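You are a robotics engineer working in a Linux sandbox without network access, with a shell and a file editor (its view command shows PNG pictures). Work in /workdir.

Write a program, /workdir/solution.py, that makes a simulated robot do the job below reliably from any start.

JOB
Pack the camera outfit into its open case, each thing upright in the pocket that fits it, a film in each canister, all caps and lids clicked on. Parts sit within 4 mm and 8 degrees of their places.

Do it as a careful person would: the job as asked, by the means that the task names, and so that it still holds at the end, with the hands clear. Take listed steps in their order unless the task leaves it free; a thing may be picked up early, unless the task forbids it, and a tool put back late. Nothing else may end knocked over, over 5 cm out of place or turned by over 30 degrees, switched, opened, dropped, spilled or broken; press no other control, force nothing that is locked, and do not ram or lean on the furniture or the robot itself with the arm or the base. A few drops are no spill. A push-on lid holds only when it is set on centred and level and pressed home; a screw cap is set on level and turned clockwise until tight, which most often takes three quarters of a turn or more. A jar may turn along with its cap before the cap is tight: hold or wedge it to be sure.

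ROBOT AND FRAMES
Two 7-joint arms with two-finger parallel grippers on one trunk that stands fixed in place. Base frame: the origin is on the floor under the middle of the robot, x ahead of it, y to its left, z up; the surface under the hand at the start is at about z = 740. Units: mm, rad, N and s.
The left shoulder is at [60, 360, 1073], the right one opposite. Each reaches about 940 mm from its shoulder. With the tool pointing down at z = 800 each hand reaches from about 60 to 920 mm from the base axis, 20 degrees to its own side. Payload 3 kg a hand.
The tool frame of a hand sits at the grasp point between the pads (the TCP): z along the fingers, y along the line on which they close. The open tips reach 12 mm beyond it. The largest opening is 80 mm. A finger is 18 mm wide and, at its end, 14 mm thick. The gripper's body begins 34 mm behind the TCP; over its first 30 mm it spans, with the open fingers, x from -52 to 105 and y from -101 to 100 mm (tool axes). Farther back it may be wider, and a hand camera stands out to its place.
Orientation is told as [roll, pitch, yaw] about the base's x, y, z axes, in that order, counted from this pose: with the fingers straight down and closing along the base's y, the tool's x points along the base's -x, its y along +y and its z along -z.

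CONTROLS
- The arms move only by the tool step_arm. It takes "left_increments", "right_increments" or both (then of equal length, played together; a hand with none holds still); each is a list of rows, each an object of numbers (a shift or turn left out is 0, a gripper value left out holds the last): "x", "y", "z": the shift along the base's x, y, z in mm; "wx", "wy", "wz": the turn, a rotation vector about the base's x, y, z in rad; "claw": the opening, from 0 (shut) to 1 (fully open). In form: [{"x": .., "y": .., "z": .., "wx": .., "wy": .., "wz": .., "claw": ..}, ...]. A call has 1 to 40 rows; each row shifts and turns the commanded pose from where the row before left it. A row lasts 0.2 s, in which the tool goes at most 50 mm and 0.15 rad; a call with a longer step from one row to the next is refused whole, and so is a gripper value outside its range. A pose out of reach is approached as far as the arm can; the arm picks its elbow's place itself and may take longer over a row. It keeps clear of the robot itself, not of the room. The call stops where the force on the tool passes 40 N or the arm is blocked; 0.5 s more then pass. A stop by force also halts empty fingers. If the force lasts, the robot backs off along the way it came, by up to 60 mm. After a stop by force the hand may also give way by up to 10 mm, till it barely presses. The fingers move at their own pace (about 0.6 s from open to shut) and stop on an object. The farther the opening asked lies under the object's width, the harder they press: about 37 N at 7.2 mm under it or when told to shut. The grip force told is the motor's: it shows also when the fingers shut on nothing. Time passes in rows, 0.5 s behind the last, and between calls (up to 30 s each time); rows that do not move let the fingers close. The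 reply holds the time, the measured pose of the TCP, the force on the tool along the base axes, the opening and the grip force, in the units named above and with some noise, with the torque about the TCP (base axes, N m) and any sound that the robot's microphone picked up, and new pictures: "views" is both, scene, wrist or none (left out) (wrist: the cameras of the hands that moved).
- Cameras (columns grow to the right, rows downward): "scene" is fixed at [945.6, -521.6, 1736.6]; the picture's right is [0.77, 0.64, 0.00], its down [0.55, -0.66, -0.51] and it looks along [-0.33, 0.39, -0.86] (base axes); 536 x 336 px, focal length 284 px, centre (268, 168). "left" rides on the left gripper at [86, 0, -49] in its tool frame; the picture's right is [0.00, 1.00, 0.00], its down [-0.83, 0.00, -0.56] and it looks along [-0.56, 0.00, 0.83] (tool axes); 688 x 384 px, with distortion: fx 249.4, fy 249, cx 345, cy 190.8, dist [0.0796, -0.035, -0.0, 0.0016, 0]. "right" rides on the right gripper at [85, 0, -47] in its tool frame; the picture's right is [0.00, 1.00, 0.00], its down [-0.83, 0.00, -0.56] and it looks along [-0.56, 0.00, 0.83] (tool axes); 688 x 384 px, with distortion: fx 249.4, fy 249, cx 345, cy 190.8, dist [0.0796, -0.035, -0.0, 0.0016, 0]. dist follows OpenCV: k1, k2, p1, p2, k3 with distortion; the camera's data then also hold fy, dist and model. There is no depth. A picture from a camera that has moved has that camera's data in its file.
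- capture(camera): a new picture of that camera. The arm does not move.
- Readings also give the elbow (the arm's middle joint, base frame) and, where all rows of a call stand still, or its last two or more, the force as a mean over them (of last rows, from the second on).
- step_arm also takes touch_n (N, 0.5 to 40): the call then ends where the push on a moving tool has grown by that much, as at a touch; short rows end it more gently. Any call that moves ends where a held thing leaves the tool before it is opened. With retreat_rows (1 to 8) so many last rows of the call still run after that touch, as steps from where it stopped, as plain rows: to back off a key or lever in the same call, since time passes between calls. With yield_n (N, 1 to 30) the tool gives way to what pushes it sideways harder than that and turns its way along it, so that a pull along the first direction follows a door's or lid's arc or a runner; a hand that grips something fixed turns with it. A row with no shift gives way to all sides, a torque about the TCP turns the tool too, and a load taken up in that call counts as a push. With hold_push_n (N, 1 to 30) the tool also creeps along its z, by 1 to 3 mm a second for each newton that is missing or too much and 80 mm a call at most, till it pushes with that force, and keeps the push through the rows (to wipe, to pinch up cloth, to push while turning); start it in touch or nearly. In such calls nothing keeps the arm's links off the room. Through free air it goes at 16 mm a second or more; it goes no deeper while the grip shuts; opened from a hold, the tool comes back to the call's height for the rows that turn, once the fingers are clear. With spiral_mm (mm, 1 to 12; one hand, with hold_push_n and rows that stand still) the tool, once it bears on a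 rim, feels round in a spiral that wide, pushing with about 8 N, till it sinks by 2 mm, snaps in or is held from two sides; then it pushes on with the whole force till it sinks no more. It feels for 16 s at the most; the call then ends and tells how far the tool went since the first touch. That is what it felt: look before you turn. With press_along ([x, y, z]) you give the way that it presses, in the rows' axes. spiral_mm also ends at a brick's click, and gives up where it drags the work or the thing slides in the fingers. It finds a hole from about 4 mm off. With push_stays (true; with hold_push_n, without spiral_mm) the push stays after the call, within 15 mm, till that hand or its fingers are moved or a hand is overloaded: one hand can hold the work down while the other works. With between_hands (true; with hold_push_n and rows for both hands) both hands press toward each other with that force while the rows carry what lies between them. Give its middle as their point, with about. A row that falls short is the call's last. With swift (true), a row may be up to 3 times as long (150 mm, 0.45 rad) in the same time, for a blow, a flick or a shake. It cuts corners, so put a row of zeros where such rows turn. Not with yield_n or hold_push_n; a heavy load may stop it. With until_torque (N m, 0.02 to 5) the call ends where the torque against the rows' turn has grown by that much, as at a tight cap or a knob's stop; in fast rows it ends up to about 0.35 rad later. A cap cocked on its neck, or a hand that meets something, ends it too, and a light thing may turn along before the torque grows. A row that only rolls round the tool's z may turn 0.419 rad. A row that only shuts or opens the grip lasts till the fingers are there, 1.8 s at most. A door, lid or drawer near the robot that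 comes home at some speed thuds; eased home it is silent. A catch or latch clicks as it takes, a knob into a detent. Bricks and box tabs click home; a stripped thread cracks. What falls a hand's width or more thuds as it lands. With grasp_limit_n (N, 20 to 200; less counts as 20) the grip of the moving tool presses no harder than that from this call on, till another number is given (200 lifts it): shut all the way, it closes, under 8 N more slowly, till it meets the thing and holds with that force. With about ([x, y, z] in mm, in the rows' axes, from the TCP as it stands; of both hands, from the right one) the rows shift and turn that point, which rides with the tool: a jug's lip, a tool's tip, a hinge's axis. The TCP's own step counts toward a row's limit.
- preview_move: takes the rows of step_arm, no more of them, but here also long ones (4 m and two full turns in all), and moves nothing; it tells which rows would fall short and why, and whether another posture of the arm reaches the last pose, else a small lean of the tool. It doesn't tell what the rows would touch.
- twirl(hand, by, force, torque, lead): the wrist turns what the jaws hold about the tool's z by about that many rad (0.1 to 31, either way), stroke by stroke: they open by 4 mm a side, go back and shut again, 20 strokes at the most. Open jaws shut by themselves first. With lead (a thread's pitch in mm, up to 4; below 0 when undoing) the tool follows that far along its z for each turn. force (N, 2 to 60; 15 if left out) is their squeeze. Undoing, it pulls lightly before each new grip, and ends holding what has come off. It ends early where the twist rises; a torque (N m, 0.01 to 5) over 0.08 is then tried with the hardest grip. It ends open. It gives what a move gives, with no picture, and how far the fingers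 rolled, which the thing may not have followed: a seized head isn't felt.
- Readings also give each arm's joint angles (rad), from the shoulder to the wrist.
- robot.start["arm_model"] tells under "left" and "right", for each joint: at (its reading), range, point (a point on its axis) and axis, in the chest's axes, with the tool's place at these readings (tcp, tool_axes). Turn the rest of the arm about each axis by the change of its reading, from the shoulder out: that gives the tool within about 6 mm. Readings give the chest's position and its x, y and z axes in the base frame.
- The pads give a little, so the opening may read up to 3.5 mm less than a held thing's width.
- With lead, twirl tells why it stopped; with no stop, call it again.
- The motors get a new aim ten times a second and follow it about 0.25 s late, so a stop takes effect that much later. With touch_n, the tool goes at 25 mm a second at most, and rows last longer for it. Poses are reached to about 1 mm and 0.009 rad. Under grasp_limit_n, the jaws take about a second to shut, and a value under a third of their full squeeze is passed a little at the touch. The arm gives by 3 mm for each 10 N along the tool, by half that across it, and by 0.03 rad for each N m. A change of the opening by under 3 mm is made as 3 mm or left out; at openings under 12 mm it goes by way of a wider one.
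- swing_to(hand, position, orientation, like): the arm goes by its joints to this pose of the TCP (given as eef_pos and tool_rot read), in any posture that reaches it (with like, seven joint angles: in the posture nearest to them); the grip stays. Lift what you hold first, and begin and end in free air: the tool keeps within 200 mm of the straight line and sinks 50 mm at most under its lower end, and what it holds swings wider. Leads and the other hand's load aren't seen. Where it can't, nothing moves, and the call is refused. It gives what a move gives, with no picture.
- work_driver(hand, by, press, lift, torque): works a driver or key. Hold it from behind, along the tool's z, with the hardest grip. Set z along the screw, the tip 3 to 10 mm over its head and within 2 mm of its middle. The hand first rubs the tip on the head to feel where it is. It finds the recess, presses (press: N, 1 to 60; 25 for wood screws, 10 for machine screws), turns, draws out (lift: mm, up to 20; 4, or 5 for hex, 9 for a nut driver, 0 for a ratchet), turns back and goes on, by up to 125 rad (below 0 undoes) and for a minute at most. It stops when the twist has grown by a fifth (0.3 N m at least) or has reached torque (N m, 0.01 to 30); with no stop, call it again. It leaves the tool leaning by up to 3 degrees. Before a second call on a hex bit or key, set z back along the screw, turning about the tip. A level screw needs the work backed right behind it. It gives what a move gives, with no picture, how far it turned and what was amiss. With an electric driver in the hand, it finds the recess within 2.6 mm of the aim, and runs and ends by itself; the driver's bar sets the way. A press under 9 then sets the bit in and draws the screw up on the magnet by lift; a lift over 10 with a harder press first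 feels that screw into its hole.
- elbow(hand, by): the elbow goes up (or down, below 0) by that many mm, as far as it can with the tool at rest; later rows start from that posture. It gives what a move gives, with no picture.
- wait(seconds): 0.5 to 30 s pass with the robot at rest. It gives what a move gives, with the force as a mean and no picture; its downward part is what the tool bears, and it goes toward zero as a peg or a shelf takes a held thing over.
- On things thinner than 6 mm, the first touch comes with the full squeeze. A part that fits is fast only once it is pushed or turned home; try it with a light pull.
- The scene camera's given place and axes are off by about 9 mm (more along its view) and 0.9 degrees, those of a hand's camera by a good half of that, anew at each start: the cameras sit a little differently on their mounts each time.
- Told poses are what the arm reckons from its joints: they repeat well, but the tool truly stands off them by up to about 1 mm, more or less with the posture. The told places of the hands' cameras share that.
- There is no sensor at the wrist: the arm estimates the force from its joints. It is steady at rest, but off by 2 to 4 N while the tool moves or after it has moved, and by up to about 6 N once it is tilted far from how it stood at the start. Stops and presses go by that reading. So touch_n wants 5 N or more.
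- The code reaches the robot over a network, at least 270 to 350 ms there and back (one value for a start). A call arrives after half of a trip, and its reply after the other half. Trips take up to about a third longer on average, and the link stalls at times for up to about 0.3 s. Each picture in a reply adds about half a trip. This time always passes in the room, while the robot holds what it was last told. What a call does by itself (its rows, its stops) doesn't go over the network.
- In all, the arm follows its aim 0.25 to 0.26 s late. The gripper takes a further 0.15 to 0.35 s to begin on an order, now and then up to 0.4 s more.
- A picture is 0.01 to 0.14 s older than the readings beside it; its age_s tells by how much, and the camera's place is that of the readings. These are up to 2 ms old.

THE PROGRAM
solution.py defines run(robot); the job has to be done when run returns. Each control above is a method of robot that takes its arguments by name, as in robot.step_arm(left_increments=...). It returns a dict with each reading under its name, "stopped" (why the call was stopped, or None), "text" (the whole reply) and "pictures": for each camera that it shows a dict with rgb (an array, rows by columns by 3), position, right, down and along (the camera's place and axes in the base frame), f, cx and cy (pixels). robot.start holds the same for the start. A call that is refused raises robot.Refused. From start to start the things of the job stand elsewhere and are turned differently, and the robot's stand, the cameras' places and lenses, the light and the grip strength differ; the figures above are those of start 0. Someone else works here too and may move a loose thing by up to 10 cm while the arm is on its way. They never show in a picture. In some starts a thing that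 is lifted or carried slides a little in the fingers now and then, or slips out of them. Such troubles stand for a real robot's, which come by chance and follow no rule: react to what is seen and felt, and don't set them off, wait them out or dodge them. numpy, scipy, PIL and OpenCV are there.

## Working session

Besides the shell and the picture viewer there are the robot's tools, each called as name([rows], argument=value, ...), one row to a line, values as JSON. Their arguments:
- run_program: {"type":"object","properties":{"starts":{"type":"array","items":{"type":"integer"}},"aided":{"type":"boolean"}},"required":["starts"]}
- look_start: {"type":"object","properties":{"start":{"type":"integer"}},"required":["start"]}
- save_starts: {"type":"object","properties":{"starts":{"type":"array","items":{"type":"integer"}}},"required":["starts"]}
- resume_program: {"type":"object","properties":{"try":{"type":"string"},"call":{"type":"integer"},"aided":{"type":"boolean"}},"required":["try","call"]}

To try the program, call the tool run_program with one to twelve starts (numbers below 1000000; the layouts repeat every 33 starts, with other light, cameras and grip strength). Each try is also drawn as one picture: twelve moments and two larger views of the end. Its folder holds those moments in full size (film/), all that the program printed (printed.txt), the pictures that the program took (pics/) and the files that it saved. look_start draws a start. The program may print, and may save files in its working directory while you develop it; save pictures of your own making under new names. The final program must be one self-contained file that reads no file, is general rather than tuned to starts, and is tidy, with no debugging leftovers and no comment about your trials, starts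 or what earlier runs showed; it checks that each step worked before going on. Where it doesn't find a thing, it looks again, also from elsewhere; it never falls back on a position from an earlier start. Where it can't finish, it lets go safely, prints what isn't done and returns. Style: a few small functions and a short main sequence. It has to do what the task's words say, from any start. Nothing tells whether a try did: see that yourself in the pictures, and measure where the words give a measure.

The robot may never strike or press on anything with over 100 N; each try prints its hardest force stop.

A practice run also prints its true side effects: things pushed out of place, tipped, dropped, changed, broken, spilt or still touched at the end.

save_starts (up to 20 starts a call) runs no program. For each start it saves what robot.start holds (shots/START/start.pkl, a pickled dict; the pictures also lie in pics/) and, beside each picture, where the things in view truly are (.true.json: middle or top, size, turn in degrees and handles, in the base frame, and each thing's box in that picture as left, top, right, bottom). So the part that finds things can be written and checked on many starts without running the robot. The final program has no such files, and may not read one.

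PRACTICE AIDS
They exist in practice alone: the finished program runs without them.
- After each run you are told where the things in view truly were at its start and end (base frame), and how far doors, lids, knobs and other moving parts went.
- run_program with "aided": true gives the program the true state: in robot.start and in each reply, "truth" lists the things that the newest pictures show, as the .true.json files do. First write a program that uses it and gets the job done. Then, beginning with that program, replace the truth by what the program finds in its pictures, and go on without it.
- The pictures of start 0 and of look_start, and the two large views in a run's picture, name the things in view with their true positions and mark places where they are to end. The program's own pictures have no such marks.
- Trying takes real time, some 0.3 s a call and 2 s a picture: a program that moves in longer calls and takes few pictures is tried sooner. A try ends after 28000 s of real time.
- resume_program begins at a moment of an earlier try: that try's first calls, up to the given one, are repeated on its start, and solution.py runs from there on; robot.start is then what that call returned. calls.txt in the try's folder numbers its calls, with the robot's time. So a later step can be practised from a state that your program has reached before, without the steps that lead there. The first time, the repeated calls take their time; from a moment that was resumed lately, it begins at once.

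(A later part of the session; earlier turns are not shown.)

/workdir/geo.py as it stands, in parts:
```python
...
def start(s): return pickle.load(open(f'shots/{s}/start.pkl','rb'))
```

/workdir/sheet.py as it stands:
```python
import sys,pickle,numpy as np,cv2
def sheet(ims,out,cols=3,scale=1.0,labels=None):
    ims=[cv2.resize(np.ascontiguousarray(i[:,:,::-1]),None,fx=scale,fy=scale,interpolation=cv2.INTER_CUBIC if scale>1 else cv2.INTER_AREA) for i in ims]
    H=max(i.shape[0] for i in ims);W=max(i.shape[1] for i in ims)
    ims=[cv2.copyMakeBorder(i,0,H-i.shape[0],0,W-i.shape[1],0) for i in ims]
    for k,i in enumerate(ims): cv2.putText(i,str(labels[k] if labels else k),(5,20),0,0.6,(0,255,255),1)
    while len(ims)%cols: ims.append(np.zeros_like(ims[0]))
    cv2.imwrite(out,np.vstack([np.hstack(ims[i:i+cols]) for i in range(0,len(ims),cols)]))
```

```bash
cd /workdir && cat > kin.py <<'E'
import numpy as np, pickle, glob
from scipy.spatial.transform import Rotation as Rot
def fk(m,q):
    P=np.array(m['point'])+[0,0,1073];A=np.array(m['axis']);A/=np.linalg.norm(A,axis=1)[:,None];t=np.array(m['tcp'])+[0,0,1073.];T=np.array(m['tool_axes']).T
    for i in range(7):
        R=Rot.from_rotvec(A[i]*(q[i]-m['at'][i])).as_matrix()
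        P[i+1:]=(P[i+1:]-P[i])@R.T+P[i];A[i+1:]=A[i+1:]@R.T;t=R@(t-P[i])+P[i];T=R@T
    return P,A,t,T
if __name__=='__main__':
  np.set_printoptions(suppress=True,precision=2,linewidth=170)
  for f in ['runs/010_start20/log.pkl','runs/009_start0/log.pkl']:
    L=pickle.load(open(f,'rb'));M=L[0].get('arm_model') or pickle.load(open('shots/0/start.pkl','rb'))['arm_model']
    for d in L[1:]:
        h=d['hand'];q=d[h+'_joint angles'];P,A,t,T=fk(M[h],q);S=P[0];z=T[:,2]
        c=t-207*z;u=S-c;u-=z*(u@z);u/=np.linalg.norm(u);W=c+88*u
        ua=P[5]-P[6];ua-=z*(ua@z);ua/=np.linalg.norm(ua)
        delta=np.arctan2(np.cross(u,ua)@z,u@ua)
        q7=np.arctan2(np.cross(u,T[:,0])@z,u@T[:,0])
        n=np.cross([0,0,1],W-S);n/=np.linalg.norm(n)
        print(h[0],np.round(t).astype(int),np.array(d[h+'_tool_rot'][1:]),'delta %.2f'%delta,'q7 %.2f pred %.2f'%(q[6],q7),'q6 %.2f'%q[5],'elb side %.0f'%((P[3]-S)@n),'dW %.0f'%np.linalg.norm(W-P[5]),'r %.0f'%np.linalg.norm(W-S),'a.n %.2f'%(A[5]@n))
E
python kin.py | awk 'NR<=38 || NR>50' | head -62
```

```text
r [ 329 -539 1059] [-0.  0.] delta -0.25 q7 -0.34 pred -0.59 q6 1.14 elb side -93 dW 21 r 305 a.n 0.97
l [ 577   33 1031] [ 0. -0.] delta 0.05 q7 0.61 pred -0.56 q6 1.04 elb side 15 dW 4 r 549 a.n 1.00
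l [618  32 960] [ 0. -0.] delta 0.07 q7 0.60 pred -0.53 q6 0.94 elb side 23 dW 6 r 567 a.n 1.00
l [617  92 880] [0.45 0.  ] delta -0.02 q7 0.41 pred -0.43 q6 1.33 elb side 26 dW 2 r 620 a.n 0.98
l [618 -28 880] [0.45 0.  ] delta -0.02 q7 0.57 pred -0.59 q6 1.45 elb side 25 dW 2 r 673 a.n 0.97
l [577  32 899] [-0.35  0.  ] delta 0.36 q7 1.02 pred -0.66 q6 0.36 elb side 9 dW 32 r 469 a.n 0.89
l [607  32 900] [0.  1.1] delta -0.01 q7 1.63 pred -1.64 q6 0.81 elb side -3 dW 1 r 552 a.n 1.00
l [608  32 899] [ 0.  -1.1] delta 0.15 q7 -0.42 pred 0.56 q6 0.81 elb side 42 dW 13 r 551 a.n 0.99
l [607  31 900] [ 0.3 -2. ] delta 0.36 q7 -1.03 pred 1.39 q6 0.98 elb side 52 dW 31 r 561 a.n 0.91
l [ 577   32 1029] [ 0. -1.] delta 0.07 q7 -0.36 pred 0.43 q6 1.04 elb side 23 dW 6 r 549 a.n 1.00
l [ 479  129 1020] [0.4 0. ] delta -0.13 q7 0.38 pred -0.52 q6 1.36 elb side 2 dW 12 r 496 a.n 0.99
l [479 480 999] [ 0.4 -0. ] delta 0.08 q7 -0.20 pred 0.28 q6 1.31 elb side 2 dW 7 r 458 a.n 1.00
l [ 699  481 1019] [0.3 0. ] delta 0.02 q7 -0.17 pred 0.19 q6 1.51 elb side -4 dW 1 r 648 a.n 1.00
l [ 698  229 1019] [0.3 0. ] delta -0.01 q7 0.20 pred -0.21 q6 1.52 elb side 6 dW 1 r 650 a.n 1.00
l [ 780  521 1020] [ 0.29 -1.57] delta 0.19 q7 -1.57 pred 1.76 q6 1.18 elb side 17 dW 17 r 654 a.n 0.95
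l [ 900  480 1020] [ 0.6 -3. ] delta 0.28 q7 -2.86 pred -3.14 q6 0.56 elb side 57 dW 25 r 662 a.n 0.96
l [ 899  221 1029] [0.6  2.98] delta 0.30 q7 -2.83 pred 3.14 q6 0.61 elb side 62 dW 27 r 666 a.n 0.95
l [ 860   50 1031] [0.6  2.78] delta 0.31 q7 -2.82 pred 3.13 q6 0.63 elb side 63 dW 27 r 673 a.n 0.95
l [ 600  350 1020] [ 0.3  -3.14] delta -0.09 q7 -3.21 pred 3.12 q6 0.52 elb side -22 dW 8 r 412 a.n 1.00
l [ 330  542 1058] [ 0. -0.] delta -0.44 q7 -1.03 pred 0.59 q6 1.23 elb side -167 dW 39 r 306 a.n 0.90
r [ 578   31 1030] [0. 0.] delta -0.08 q7 0.72 pred 0.65 q6 1.09 elb side -25 dW 7 r 585 a.n 1.00
r [618  33 961] [0. 0.] delta -0.10 q7 0.71 pred 0.61 q6 1.00 elb side -31 dW 9 r 602 a.n 1.00
r [618  93 881] [0.45 0.  ] delta -0.01 q7 0.66 pred 0.66 q6 1.60 elb side -18 dW 1 r 709 a.n 0.96
r [617 -27 881] [0.45 0.  ] delta 0.00 q7 0.52 pred 0.52 q6 1.39 elb side -34 dW 0 r 648 a.n 0.98
r [578  33 901] [-0.35 -0.  ] delta -0.36 q7 1.11 pred 0.75 q6 0.47 elb side -19 dW 32 r 510 a.n 0.89
r [607  34 901] [ 0.  -1.1] delta -0.02 q7 1.74 pred 1.72 q6 0.86 elb side -6 dW 2 r 587 a.n 1.00
r [608  33 901] [0.  1.1] delta -0.18 q7 -0.29 pred -0.48 q6 0.89 elb side -54 dW 16 r 587 a.n 0.98
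r [607  33 900] [0.3 2. ] delta -0.35 q7 -0.96 pred -1.32 q6 1.10 elb side -62 dW 31 r 601 a.n 0.91
r [ 577   33 1030] [0.   0.99] delta -0.11 q7 -0.23 pred -0.35 q6 1.10 elb side -37 dW 10 r 585 a.n 0.99
r [ 479 -129 1020] [ 0.4 -0. ] delta 0.13 q7 0.39 pred 0.52 q6 1.36 elb side -3 dW 11 r 498 a.n 0.99
r [ 479 -479 1000] [0.4 0. ] delta -0.09 q7 -0.20 pred -0.28 q6 1.32 elb side -2 dW 7 r 458 a.n 1.00
r [ 699 -479 1021] [ 0.3 -0. ] delta -0.04 q7 -0.15 pred -0.19 q6 1.53 elb side -3 dW 3 r 650 a.n 1.00
r [ 699 -229 1021] [0.3 0. ] delta -0.01 q7 0.21 pred 0.20 q6 1.52 elb side -12 dW 1 r 651 a.n 1.00
r [ 780 -520 1020] [0.3  1.57] delta -0.21 q7 -1.55 pred -1.76 q6 1.20 elb side -22 dW 18 r 656 a.n 0.94
r [ 899 -479 1020] [0.6 3. ] delta -0.30 q7 -2.85 pred 3.14 q6 0.56 elb side -59 dW 26 r 662 a.n 0.96
r [ 900 -220 1030] [ 0.6  -2.98] delta -0.31 q7 -2.82 pred -3.13 q6 0.61 elb side -63 dW 27 r 666 a.n 0.95
r [ 860  -51 1030] [ 0.6  -2.78] delta -0.32 q7 -2.81 pred -3.13 q6 0.64 elb side -64 dW 28 r 673 a.n 0.95
r [ 599 -349 1021] [ 0.3  -3.14] delta 0.10 q7 -3.23 pred -3.13 q6 0.52 elb side 24 dW 9 r 411 a.n 0.99
r [ 500 -120  931] [-0.  0.] delta -0.02 q7 0.53 pred 0.50 q6 0.68 elb side -7 dW 2 r 418 a.n 1.00
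l [ 500  130 1000] [-0.97 -1.56] delta -0.83 q7 -2.24 pred 1.41 q6 0.95 elb side 4 dW 71 r 358 a.n 0.35
l [ 500  330 1000] [-0.97 -1.57] delta -0.70 q7 -2.37 pred 1.67 q6 1.27 elb side 6 dW 60 r 380 a.n 0.63
r [ 560 -200  859] [-0.  0.] delta -0.07 q7 0.38 pred 0.31 q6 0.55 elb side -17 dW 6 r 437 a.n 1.00
l [ 499  330 1000] [-0.97 -1.56] delta -0.70 q7 -2.36 pred 1.66 q6 1.27 elb side 5 dW 60 r 380 a.n 0.63
r [ 560 -200  860] [0.   1.57] delta -0.17 q7 -1.08 pred -1.26 q6 0.56 elb side -42 dW 15 r 437 a.n 0.98
l [ 500  330 1000] [-0.97 -1.56] delta -0.70 q7 -2.36 pred 1.66 q6 1.27 elb side 5 dW 60 r 380 a.n 0.63
l [ 499  330 1000] [-0.01 -0.  ] delta 0.01 q7 0.07 pred -0.07 q6 0.84 elb side 2 dW 1 r 376 a.n 1.00
r [ 699 -400  950] [-0.   3.1] delta -0.22 q7 -2.95 pred 3.12 q6 0.94 elb side -68 dW 19 r 560 a.n 0.98
r [ 850 -469  899] [0.7  3.14] delta -0.50 q7 -2.85 pred 2.93 q6 0.09 elb side -72 dW 44 r 602 a.n 0.92
r [ 900 -471  791] [0.7  3.14] delta -0.45 q7 -2.93 pred 2.91 q6 0.13 elb side -60 dW 39 r 672 a.n 0.95
r [ 930 -470  790] [0.71 3.14] delta -0.33 q7 -3.04 pred 2.92 q6 0.24 elb side -46 dW 29 r 700 a.n 0.98
r [ 940 -469  790] [0.69 3.13] delta -0.26 q7 -3.09 pred 2.94 q6 0.33 elb side -33 dW 23 r 711 a.n 0.99
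r [ 945 -471  790] [ 0.7  -3.14] delta -0.21 q7 -3.15 pred 2.92 q6 0.37 elb side -23 dW 19 r 715 a.n 0.99
r [ 950 -469  791] [0.7  3.13] delta -0.09 q7 -3.26 pred 2.93 q6 0.43 elb side -2 dW 8 r 719 a.n 1.00
r [ 950 -469  791] [0.7  3.13] delta -0.09 q7 -3.26 pred 2.93 q6 0.43 elb side -2 dW 8 r 719 a.n 1.00
r [ 950 -470  790] [0.71 3.13] delta -0.08 q7 -3.27 pred 2.93 q6 0.41 elb side -3 dW 7 r 719 a.n 1.00
r [ 851 -469  901] [ 0.69 -3.14] delta -0.45 q7 -2.91 pred 2.92 q6 0.09 elb side -67 dW 39 r 604 a.n 0.93
r [ 700 -399  949] [0.   1.57] delta -0.03 q7 -1.60 pred -1.63 q6 0.91 elb side -10 dW 3 r 560 a.n 1.00
r [ 600 -402  949] [0. 0.] delta 0.01 q7 -0.09 pred -0.08 q6 0.78 elb side 3 dW 1 r 462 a.n 1.00
r [ 800 -440  821] [-0.01  0.  ] delta 0.03 q7 -0.14 pred -0.11 q6 0.91 elb side 8 dW 3 r 657 a.n 1.00
r [ 840 -441  820] [0. 0.] delta 0.02 q7 -0.13 pred -0.11 q6 1.07 elb side 5 dW 2 r 698 a.n 1.00
r [ 851 -439  821] [0. 0.] delta 0.02 q7 -0.12 pred -0.10 q6 1.14 elb side 4 dW 2 r 708 a.n 1.00
r [ 854 -440  820] [0.01 0.  ] delta 0.02 q7 -0.12 pred -0.10 q6 1.18 elb side 3 dW 1 r 713 a.n 1.00
```

```bash
cd /workdir && python - <<'E'
import pickle
from sheet import sheet
L=pickle.load(open('runs/010_start20/log.pkl','rb'))
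ims=[d['pictures'][d['hand']]['rgb'] for d in L if d['tag']=='survey' and d['hand']=='right']
L=pickle.load(open('runs/010_start15/log.pkl','rb'))
ims+=[d['pictures'][d['hand']]['rgb'] for d in L if d['tag']=='survey' and d['hand']=='left'][:9:3]
sheet(ims,'view/a.png',cols=3,scale=.8)
E
```

```text
(no output)
```

View /workdir/view/a.png

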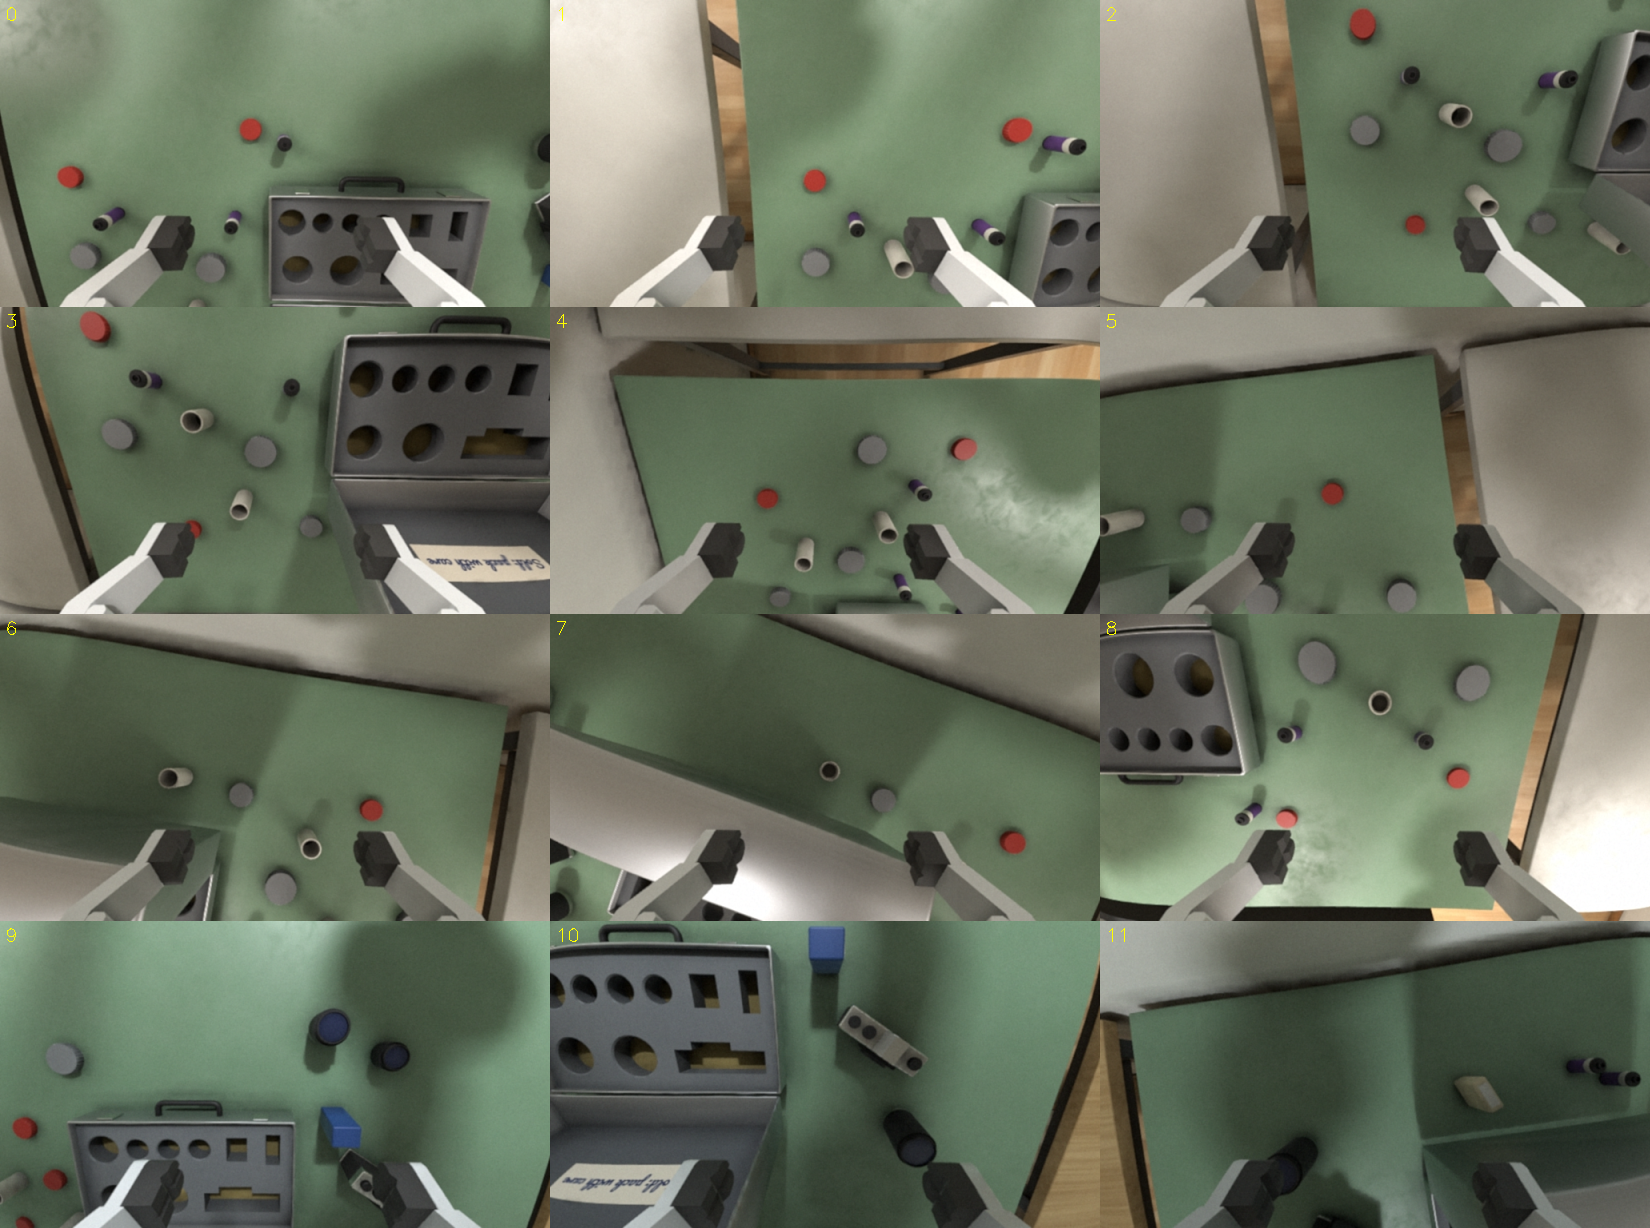

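```bash
mkdir -p /workdir/src && cd /workdir && cat > src/a_shapes.py <<'E'
"""Packs the camera outfit into its open case.

The hand cameras are calibrated on the case's pockets and the table is surveyed for the known shapes.
Then one thing after the other is measured from close by, carried along a clear path and seated by touch.
Lengths are in mm and angles in rad. A pose is [x, y, z, roll, pitch, yaw] in the base frame.
"""
import itertools
from collections import namedtuple
from dataclasses import dataclass, field

import cv2
import numpy as np
from scipy import ndimage
from scipy.optimize import least_squares
from scipy.sparse.csgraph import dijkstra
from scipy.spatial.transform import Rotation

# ---------------------------------------------------------------- geometry

Block = namedtuple("Block", "centre half radius axes")


def pose_of(x=0.0, y=0.0, z=0.0, pitch=0.0, yaw=0.0):
    return np.array([x, y, z, 0.0, pitch, yaw])


def axes_of(pose):
    return Rotation.from_euler("xyz", pose[..., 3:]).as_matrix()


def tool_axes(pose):
    return axes_of(pose) * [-1, 1, -1]


def to_base(pose, points):
    return points @ axes_of(pose).T + pose[:3]


def unit(vectors):
    return vectors / (np.linalg.norm(vectors, axis=-1, keepdims=True) + 1e-12)


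def wrap(angle):
    return (angle + np.pi) % (2 * np.pi) - np.pi


def box(xs, ys, zs, radius=0.0):
    """A block between the given bounds; radius rounds its upright edges."""
    bounds = np.array([xs, ys, zs], float)
    return Block(bounds.mean(1), np.ptp(bounds, axis=1) / 2, radius, np.eye(3))


def drum(diameter, low, high):
    r = diameter / 2
    return box((-r, r), (-r, r), (low, high), r)


def placed(blocks, pose):
    return [Block(to_base(pose, b.centre), b.half, b.radius, axes_of(pose) @ b.axes) for b in blocks]


def distance(points, blocks):
    """Signed distance from each point to the nearest block."""
    nearest = np.full(points.shape[:-1], np.inf)
    for b in blocks:
        x, y, z = np.moveaxis(np.abs((points - b.centre) @ b.axes) - b.half + [b.radius, b.radius, 0], -1, 0)
        side = np.hypot(x.clip(0), y.clip(0)) + np.maximum(x, y).clip(None, 0) - b.radius
        nearest = np.minimum(nearest, np.hypot(side.clip(0), z.clip(0)) + np.maximum(side, z).clip(None, 0))
    return nearest


def corners(block):
    angles = np.arange(32) * np.pi / 16 + np.pi / 32
    ring = np.c_[np.cos(angles), np.sin(angles)]
    ring = np.unique(np.sign(ring) * (block.half[:2] - block.radius) + ring * block.radius, axis=0)
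    points = [(x, y, z) for x, y in ring for z in (-block.half[2], block.half[2])]
    return np.array(points) @ block.axes.T + block.centre


def beads(block, size):
    """Rows of [x, y, z, radius]: small balls that stand for the block in tests of clearance."""
    r = min(size, block.half.min())
    grid = np.array(list(itertools.product(*[np.linspace(r - h, h - r, int(np.ceil(h / r))) for h in block.half])))
    core = block.half[:2] - max(block.radius, r)
    out = grid[:, :2] - grid[:, :2].clip(-core, core)
    grid[:, :2] -= out - unit(out) * np.linalg.norm(out, axis=1, keepdims=True).clip(0, max(block.radius - r, 0))
    return np.c_[grid @ block.axes.T + block.centre, np.full(len(grid), r)]


# ---------------------------------------------------------------- the outfit and its case

TABLE, FOAM, FLOOR = 740.0, 40.0, 12.0  # the foam's top and the pockets' floors are told from the table
Kind = namedtuple("Kind", "name parts height colour")


def lens(name, diameter, height):
    return Kind(name, [drum(diameter, 3, height - 8), drum(diameter - 6, 0, height)], height, "black")


CAMERA = Kind("camera", [box((-64, 64), (-17, 17), (0, 64)), box((-15, 39), (-29, 0), (4, 58)),
                         box((-8, 32), (-16, 16), (64, 86)), box((-60, 60), (-10, 10), (64, 73))], 86, "black")
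METER = Kind("light meter", [box((-11, 11), (-26, 26), (0, 72))], 72, "cream")
FLASH = Kind("flash unit", [box((-16, 16), (-20, 20), (0, 82))], 82, "blue")
CANISTER = Kind("canister", [drum(33, 0, 53)], 53, "white")
FILM = Kind("film", [drum(24, 0, 42), drum(10, 42, 47)], 42, "purple")
LID = Kind("canister lid", [drum(39, 0, 10)], 10, "red")
LENSES = [lens("short lens", 45, 44), lens("medium lens", 52, 60), lens("long lens", 58, 88)]
CAPS = [Kind(f"{size} lens cap", [drum(d, 0, 12)], 12, "grey") for size, d in (("small", 45), ("medium", 52), ("large", 58))]

# Pockets as (thing, x, y, yaw) in the frame of the case, whose lid stands open on its +x side.
POCKETS = [(CANISTER, -48, -82, 0), (CANISTER, -48, -32, 0), (CANISTER, -48, 18, 0),
           (LENSES[0], -48, -136, 0), (LENSES[1], 44, -125, 0), (LENSES[2], 44, -36, 0),
           (CAMERA, 50, 88, -np.pi / 2), (FLASH, -48, 80, np.pi / 2), (METER, -48, 140, np.pi / 2)]
CAMERA_POCKET = [(-65, -18), (-16, -18), (-16, -30), (40, -30), (40, -18), (65, -18), (65, 18), (-65, 18)]
CHAMFER = 2.2

LID_POSE = pose_of(103, 0, 53, pitch=0.169)
CASE_BULK = [box((-98, 100), (-174, 174), (0, 52)), box((-127, -98), (-50, 50), (15, 45)),
             *placed([box((0, 64), (-174, 174), (0, 197))], LID_POSE)]
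CASE_PARTS = [box((-98, 100), (-174, 174), (0, FOAM)), CASE_BULK[1],
              *[box(xs, (-174, 174), (0, 52)) for xs in ((-100, -94), (94, 104))],
              *[box((-98, 100), ys, (0, 52)) for ys in ((-175, -170), (170, 175))],
              *placed([box((52, 64), (-174, 174), (0, 197)), box((0, 64), (-174, 174), (192, 197)),
                       box((0, 64), (-174, 174), (0, 5)), box((0, 64), (-175, -170), (0, 197)),
                       box((0, 64), (170, 175), (0, 197))], LID_POSE)]


def is_round(kind):
    return kind.parts[0].radius > 0


def pocket_rim(kind, x, y, yaw):
    """The corners of a pocket's mouth, anticlockwise; a round one's lie at the foot of its chamfer."""
    a, b = kind.parts[0].half[:2] + 1
    if is_round(kind):
        rim = [(a * np.cos(t), a * np.sin(t)) for t in np.arange(36) * np.pi / 18]
    else:
        rim = CAMERA_POCKET if kind is CAMERA else [(-a, -b), (a, -b), (a, b), (-a, b)]
    return to_base(pose_of(x, y, FOAM - CHAMFER * is_round(kind), yaw=yaw), np.c_[rim, np.zeros(len(rim))])


@dataclass(eq=False)
class Thing:
    kind: Kind
    pose: np.ndarray  # of the middle of its foot

    def blocks(self):
        return placed(self.kind.parts, self.pose)


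E
cat > src/b_vision.py <<'E'
# ---------------------------------------------------------------- pictures


def fingers(opening):
    """Both fingers as blocks in the tool frame."""
    steps = [(9, 0, 14, -7, 12), (10, 5, 20, -17, -7), (11, 11, 27, -36, -17)]
    return [box((-x, x), (side * (opening / 2 + near), side * (opening / 2 + far)), (back, front))
            for side in (-1, 1) for x, near, far, back, front in steps]


class View:
    """A picture and its camera. The mount, a shift and a turn, corrects the camera's told place."""

    def __init__(self, picture, mount, tool=None, opening=0.0):
        self.told = np.array(picture["position"], float), np.array([picture[k] for k in ("right", "down", "along")]).T
        self.mount, self.tool, self.opening = mount, tool, opening
        self.lens = np.array([[picture["f"], 0, picture["cx"] - 0.5], [0, picture.get("fy", picture["f"]), picture["cy"] - 0.5], [0, 0, 1]])
        self.dist = np.array(picture.get("dist", np.zeros(5)), float)
        self.rgb = cv2.GaussianBlur(picture["rgb"].astype(np.float32), (0, 0), 0.7)
        red, green, self.blue = cv2.split(self.rgb)
        self.green = green - np.maximum(red, self.blue)
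        self.free = np.ones(self.green.shape, np.float32)

    def frame(self):
        origin, axes = self.told
        return origin + axes @ self.mount[:3], axes @ Rotation.from_rotvec(self.mount[3:] / 100).as_matrix()

    def flat(self, points):
        """Undistorted picture coordinates; what is far out of view is kept from folding back into it."""
        origin, axes = self.frame()
        local = (points - origin) @ axes
        return local[..., :2] / np.maximum(local[..., 2:], np.linalg.norm(local[..., :2], axis=-1, keepdims=True) / 1.7)

    def project(self, points):
        x, y = np.moveaxis(self.flat(points), -1, 0)
        k1, k2, p1, p2, k3 = self.dist
        r2 = x * x + y * y
        gain = 1 + r2 * (k1 + r2 * (k2 + r2 * k3)) + 2 * p1 * y + 2 * p2 * x
        return np.stack([x * gain + p2 * r2, y * gain + p1 * r2], -1) * self.lens.diagonal()[:2] + self.lens[:2, 2]

    def mask(self, blocks):
        """Marks the pixels in which neither these blocks nor the fingers show."""
        origin, axes = self.frame()
        height, width = self.green.shape
        pixels = np.mgrid[:width:2, :height:2].T.reshape(-1, 1, 2) + 0.5
        rays = np.c_[cv2.undistortPoints(pixels, self.lens, self.dist)[:, 0], np.ones(len(pixels))] @ axes.T
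        hit = np.zeros(len(rays), bool)
        for b in blocks + placed(fingers(self.opening), self.tool + [0, 0, 0, 0, np.pi, 0] * np.array(1)):
            start, way = (origin - b.centre) @ b.axes, rays @ b.axes + 1e-9
            middle, span = -start / way, (b.half + 2) / np.abs(way)
            hit |= (middle - span).max(1).clip(0) < (middle + span).min(1)
        self.free = cv2.resize(np.float32(~hit).reshape(height // 2, -1), (width, height))
        self.free[:4] = self.free[-4:] = self.free[:, :4] = self.free[:, -4:] = 0
        return self


def sample(image, pixels, order=1):
    return ndimage.map_coordinates(image, [pixels[..., 1], pixels[..., 0]], order=order, prefilter=False)


def along(loop, spacing):
    """Probes round a closed line: pairs of a point and one a little farther on."""
    steps = np.roll(loop, -1, 0) - loop
    ends = np.cumsum(np.linalg.norm(steps, axis=1))
    marks = np.arange(spacing / 2, ends[-1], spacing)
    side = np.searchsorted(ends, marks)
    ways = unit(steps[side])
    points = loop[side] + steps[side] - ways * (ends[side] - marks)[:, None]
    return np.stack([points, points + ways / 2])


def across(view, probes):
    """The probes' pixels and the outward normals there."""
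    pixels, ahead = view.project(probes)
    return pixels, unit(ahead - pixels)[..., ::-1] * [-1, 1]


def silhouette(view, kind, pose, spacing=3.0):
    """Probes, in the thing's own frame, on its outline as this view sees it."""
    points = np.vstack([corners(b) for b in (kind.parts if is_round(kind) else kind.parts[:1])])
    hull = cv2.convexHull(np.float32(view.flat(to_base(pose, points))), clockwise=True, returnPoints=False)
    return along(points[hull[:, 0]], spacing)


def find_edges(view, image, probes, radius):
    """Where the image rises most steeply across each probe: which were found, their pixels and their normals."""
    pixels, normals = across(view, probes)
    steps = np.arange(-radius - 0.5, radius + 0.6, 0.25)
    line = pixels[:, None] + normals[:, None] * steps[:, None]
    slope = ndimage.gaussian_filter1d(sample(image, line), 2, order=1) * 4
    peak = slope[:, 1:-1].argmax(1) + 1
    before, best, after = (slope[np.arange(len(peak)), peak + k] for k in (-1, 0, 1))
    shift = steps[peak] + (before - after) / np.minimum(before - 2 * best + after, -1e-6) / 8
    seen = sample(view.free, line).min(1) > 0.99
    found = seen & (best > 1.0) & (best >= np.maximum(before, after))
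    return seen, found, pixels + normals * np.where(found, shift, 0)[:, None], normals


def fit_edges(pose, free, outlines, radii, mounts=(), doubt=30.0):
    """Moves the free parts of a pose, and any mounts, till the outlines lie on the pictures' edges.

    outlines(pose) yields (view, image, probes). Returns the pose and how many of the visible probes agree, of how many.
    """
    pose, n = pose.copy(), len(free)
    first = np.r_[pose[free], np.zeros(6 * len(mounts))]
    scale = np.r_[np.array([1, 1, 0.1, 0.02, 0.02, 0.02])[free] * doubt, np.tile([10, 10, 10, 1, 1, 1], len(mounts))]

    def misses(values):
        pose[free] = values[:n]
        for mount, part in zip(mounts, values[n:].reshape(-1, 6)):
            mount[:] = part
        gaps = [((view.project(to_base(pose, points)) - edges) * normals).sum(1) for view, points, edges, normals in matches]
        return np.concatenate(gaps + [(values - first) / scale])

    values = np.r_[pose[free], np.ravel(mounts)]
    for radius in radii:
        matches, visible = [], 0
        for view, image, probes in outlines(pose):
            seen, found, edges, normals = find_edges(view, image, to_base(pose, probes), radius)
            matches.append((view, probes[0, found], edges[found], normals[found]))
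            visible += seen.sum()
        values = least_squares(misses, values, loss="cauchy", f_scale=radius / 5, x_scale=scale, max_nfev=8).x
        gaps = misses(values)[:-len(values)]
    return pose, (np.abs(gaps) < 1.2).sum(), visible


# ---------------------------------------------------------------- finding the case


def spot_case(views, pockets):
    """The rough pose of the case: where the pattern of its pockets shows best in a picture laid flat."""
    template = np.ones((89, 165), np.float32)
    for pocket in pockets:
        cv2.fillPoly(template, [np.int32((pocket_rim(*pocket)[:, 1::-1] + [164, 88]) / 2 + 0.5)], 0)
    grid = np.moveaxis(np.mgrid[350:1000:2, -560:560:2, :1], 0, -1)[:, :, 0] + [0, 0, TABLE + FOAM]
    found = []
    for view, yaw in itertools.product(views, np.arange(-0.2, 0.21, 0.05)):
        turned = cv2.warpAffine(template, cv2.getRotationMatrix2D((82, 44), np.degrees(yaw), 1), (165, 89), borderValue=1)
        scores = cv2.matchTemplate(sample(view.blue, view.project(grid)), turned, cv2.TM_CCOEFF_NORMED)
        _, score, _, (column, row) = cv2.minMaxLoc(scores)
        found.append((score, pose_of(*grid[row + 44, column + 82, :2], TABLE, yaw=yaw)))
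    return max(found, key=lambda f: f[0])


def pocket_outlines(views, pockets):
    """For fit_edges: the mouths of these pockets, without the part of a round one that hides its chamfer."""
    def outlines(pose):
        for view, pocket in itertools.product(views, pockets):
            probes = along(pocket_rim(*pocket), 4.0)
            point, ahead = to_base(pose, probes)
            sight = view.frame()[0] - point
            steep = (sight * np.cross(unit(ahead - point), [0, 0, 1])).sum(1) < 0.7 * sight[:, 2]
            yield view, view.blue, probes[:, steep | (not is_round(pocket[0]))]
    return outlines


E
cat > build.sh <<'E'
cat src/[a-z]_*.py > sol.py
E
sh build.sh; cat > tv.py <<'E'
import pickle,sys,time,glob
import sol
from sol import *
from sheet import sheet
np.set_printoptions(suppress=True,precision=2,linewidth=170)
def load(f):
    L=pickle.load(open(f,'rb'));mounts={h:np.zeros(6) for h in('left','right')}
    def V(d,h): return View(d['pictures'][h],mounts[h],np.r_[d[h+'_eef_pos'],d[h+'_tool_rot']],d[h+'_width'])
    return L,mounts,V
if __name__=='__main__':
  for f in sys.argv[1:]:
    L,mounts,V=load(f+'/log.pkl');t=time.time()
    sv=[V(L[0],h) for h in mounts]+[View(L[0]['pictures']['scene'],np.zeros(6))]
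    print(f,[spot_case([v],POCKETS) for v in sv],time.time()-t)
    for h in mounts:
        vs=[V(d,h) for d in L if d['tag']=='case' and d['hand']==h]
        print(spot_case(vs[:1],POCKETS))
E
python tv.py runs/010_start1 runs/010_start20
```

```text
runs/010_start1 [(0.6835474967956543, array([706., 136., 740.,   0.,   0.,  -0.])), (0.38254547119140625, array([704., 128., 740.,   0.,   0.,  -0.])), (0.7189682722091675, array([698., 180., 740.,   0.,   0.,  -0.]))] 0.7235970497131348
(0.6908478140830994, array([702., 138., 740.,   0.,   0.,  -0.]))
(0.6679706573486328, array([704., 134., 740.,   0.,   0.,  -0.]))
runs/010_start20 [(0.7975712418556213, array([658.,  20., 740.,   0.,   0.,  -0.])), (0.8532265424728394, array([656.,  36., 740.,   0.,   0.,  -0.])), (0.8917229175567627, array([638.,  34., 740.,   0.,   0.,  -0.]))] 0.6015756130218506
(0.8278777003288269, array([656.,  30., 740.,   0.,   0.,  -0.]))
(0.809826672077179, array([656.,  34., 740.,   0.,   0.,  -0.]))
```

```bash
cd /workdir && python - <<'E'
s=open('src/b_vision.py').read()
s=s.replace('''    """Both fingers as blocks in the tool frame."""
    steps = [(9, 0, 14, -7, 12), (10, 5, 20, -17, -7), (11, 11, 27, -36, -17)]
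    return [box((-x, x), (side * (opening / 2 + near), side * (opening / 2 + far)), (back, front))
            for side in (-1, 1) for x, near, far, back, front in steps]
''','''    """Both fingers in the frame of the hand's pose, whose z points back to the wrist and whose -x to the camera."""
    steps = [(9, 0, 14, -12, 7), (10, 5, 20, 7, 17), (11, 11, 27, 17, 36)]
    return [box((-x, x), (side * (opening / 2 + near), side * (opening / 2 + far)), (low, high))
            for side in (-1, 1) for x, near, far, low, high in steps]
''')
s=s.replace("placed(fingers(self.opening), self.tool + [0, 0, 0, 0, np.pi, 0] * np.array(1))","placed(fingers(self.opening), self.tool)")
open('src/b_vision.py','w').write(s)
s=open('src/a_shapes.py').read()
s=s.replace('''def tool_axes(pose):
    return axes_of(pose) * [-1, 1, -1]


''','')
open('src/a_shapes.py','w').write(s)
E
sh build.sh; cat > tc.py <<'E'
from tv import *
def calibrate(L,mounts,V,verbose=True):
    cases={}
    for h in mounts:
        vs=[V(d,h).mask([]) for d in L if d['tag']=='case' and d['hand']==h];t=time.time()
        pose=spot_case(vs[:1],POCKETS)[1]
        pose,good,n=fit_edges(pose,[0,1,5],pocket_outlines(vs[:1],POCKETS),[8,5])
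        pose,good,n=fit_edges(pose,[0,1,2,5],pocket_outlines(vs,POCKETS),[14,12,9,7,5,4,3,2],[mounts[h]])
        if verbose: print(h,pose,'yaw deg %.2f'%np.degrees(pose[5]),good,n,mounts[h],'%.1fs'%(time.time()-t))
        cases[h]=pose
    return cases
def draw(v,uv,col=(255,0,0),im=None):
    if im is None: im=(v.rgb*(0.6+0.4*v.free[...,None])).clip(0,255).astype(np.uint8)
    for a in uv: cv2.circle(im,tuple(np.round(a).astype(int)),0,col,-1)
    return im
if __name__=='__main__':
  for f in sys.argv[1:]:
    L,mounts,V=load(f+'/log.pkl');print(f)
    cases=calibrate(L,mounts,V)
  vs=[V(d,'right').mask(placed(CASE_BULK,cases['right'])) for d in L if d['tag'] and d['hand']=='right']
  sheet([draw(v,np.vstack([v.project(to_base(cases['right'],p[0])) for _,_,p in pocket_outlines([v],POCKETS)(cases['right'])])) for v in [vs[i] for i in (0,3,6,9,10,13)]],'view/a.png',cols=2)
E
python tc.py runs/010_start{1,7,15,20}
```

```text
runs/010_start1
left [707.1  134.54 739.59   0.     0.    -0.  ] yaw deg -0.21 1980 2128 [-4.16 -0.5  12.   -0.   -0.23  0.44] 2.4s
right [706.12 135.05 740.3    0.     0.    -0.  ] yaw deg -0.07 2038 2101 [-1.73  1.94 -4.03 -0.15  0.63 -0.21] 2.1s
runs/010_start7
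left [656.95  84.74 740.29   0.     0.     0.  ] yaw deg 0.08 2009 2174 [ 0.95 -2.94  2.86  0.62  0.83  0.23] 2.3s
right [656.85  85.04 740.49   0.     0.     0.  ] yaw deg 0.03 2142 2210 [-4.96  2.99  5.5   0.78 -0.43  0.01] 2.1s
runs/010_start15
left [656.71 -15.01 739.36   0.     0.    -0.  ] yaw deg -0.09 1917 2103 [-0.48 -1.87 14.6   0.3   0.21 -0.8 ] 2.4s
right [656.51 -13.92 740.83   0.     0.    -0.  ] yaw deg -0.01 2099 2212 [ 2.8  -0.67 -4.46  0.71  0.03  0.06] 2.2s
runs/010_start20
left [656.48  34.74 739.9    0.     0.    -0.  ] yaw deg -0.02 1999 2150 [ 3.47 -2.16  7.58 -0.02  0.55  0.9 ] 2.4s
right [657.02  35.01 740.7    0.     0.    -0.  ] yaw deg -0.11 2059 2188 [ 1.59  1.49 -1.69 -0.   -0.51 -0.34] 2.2s
```

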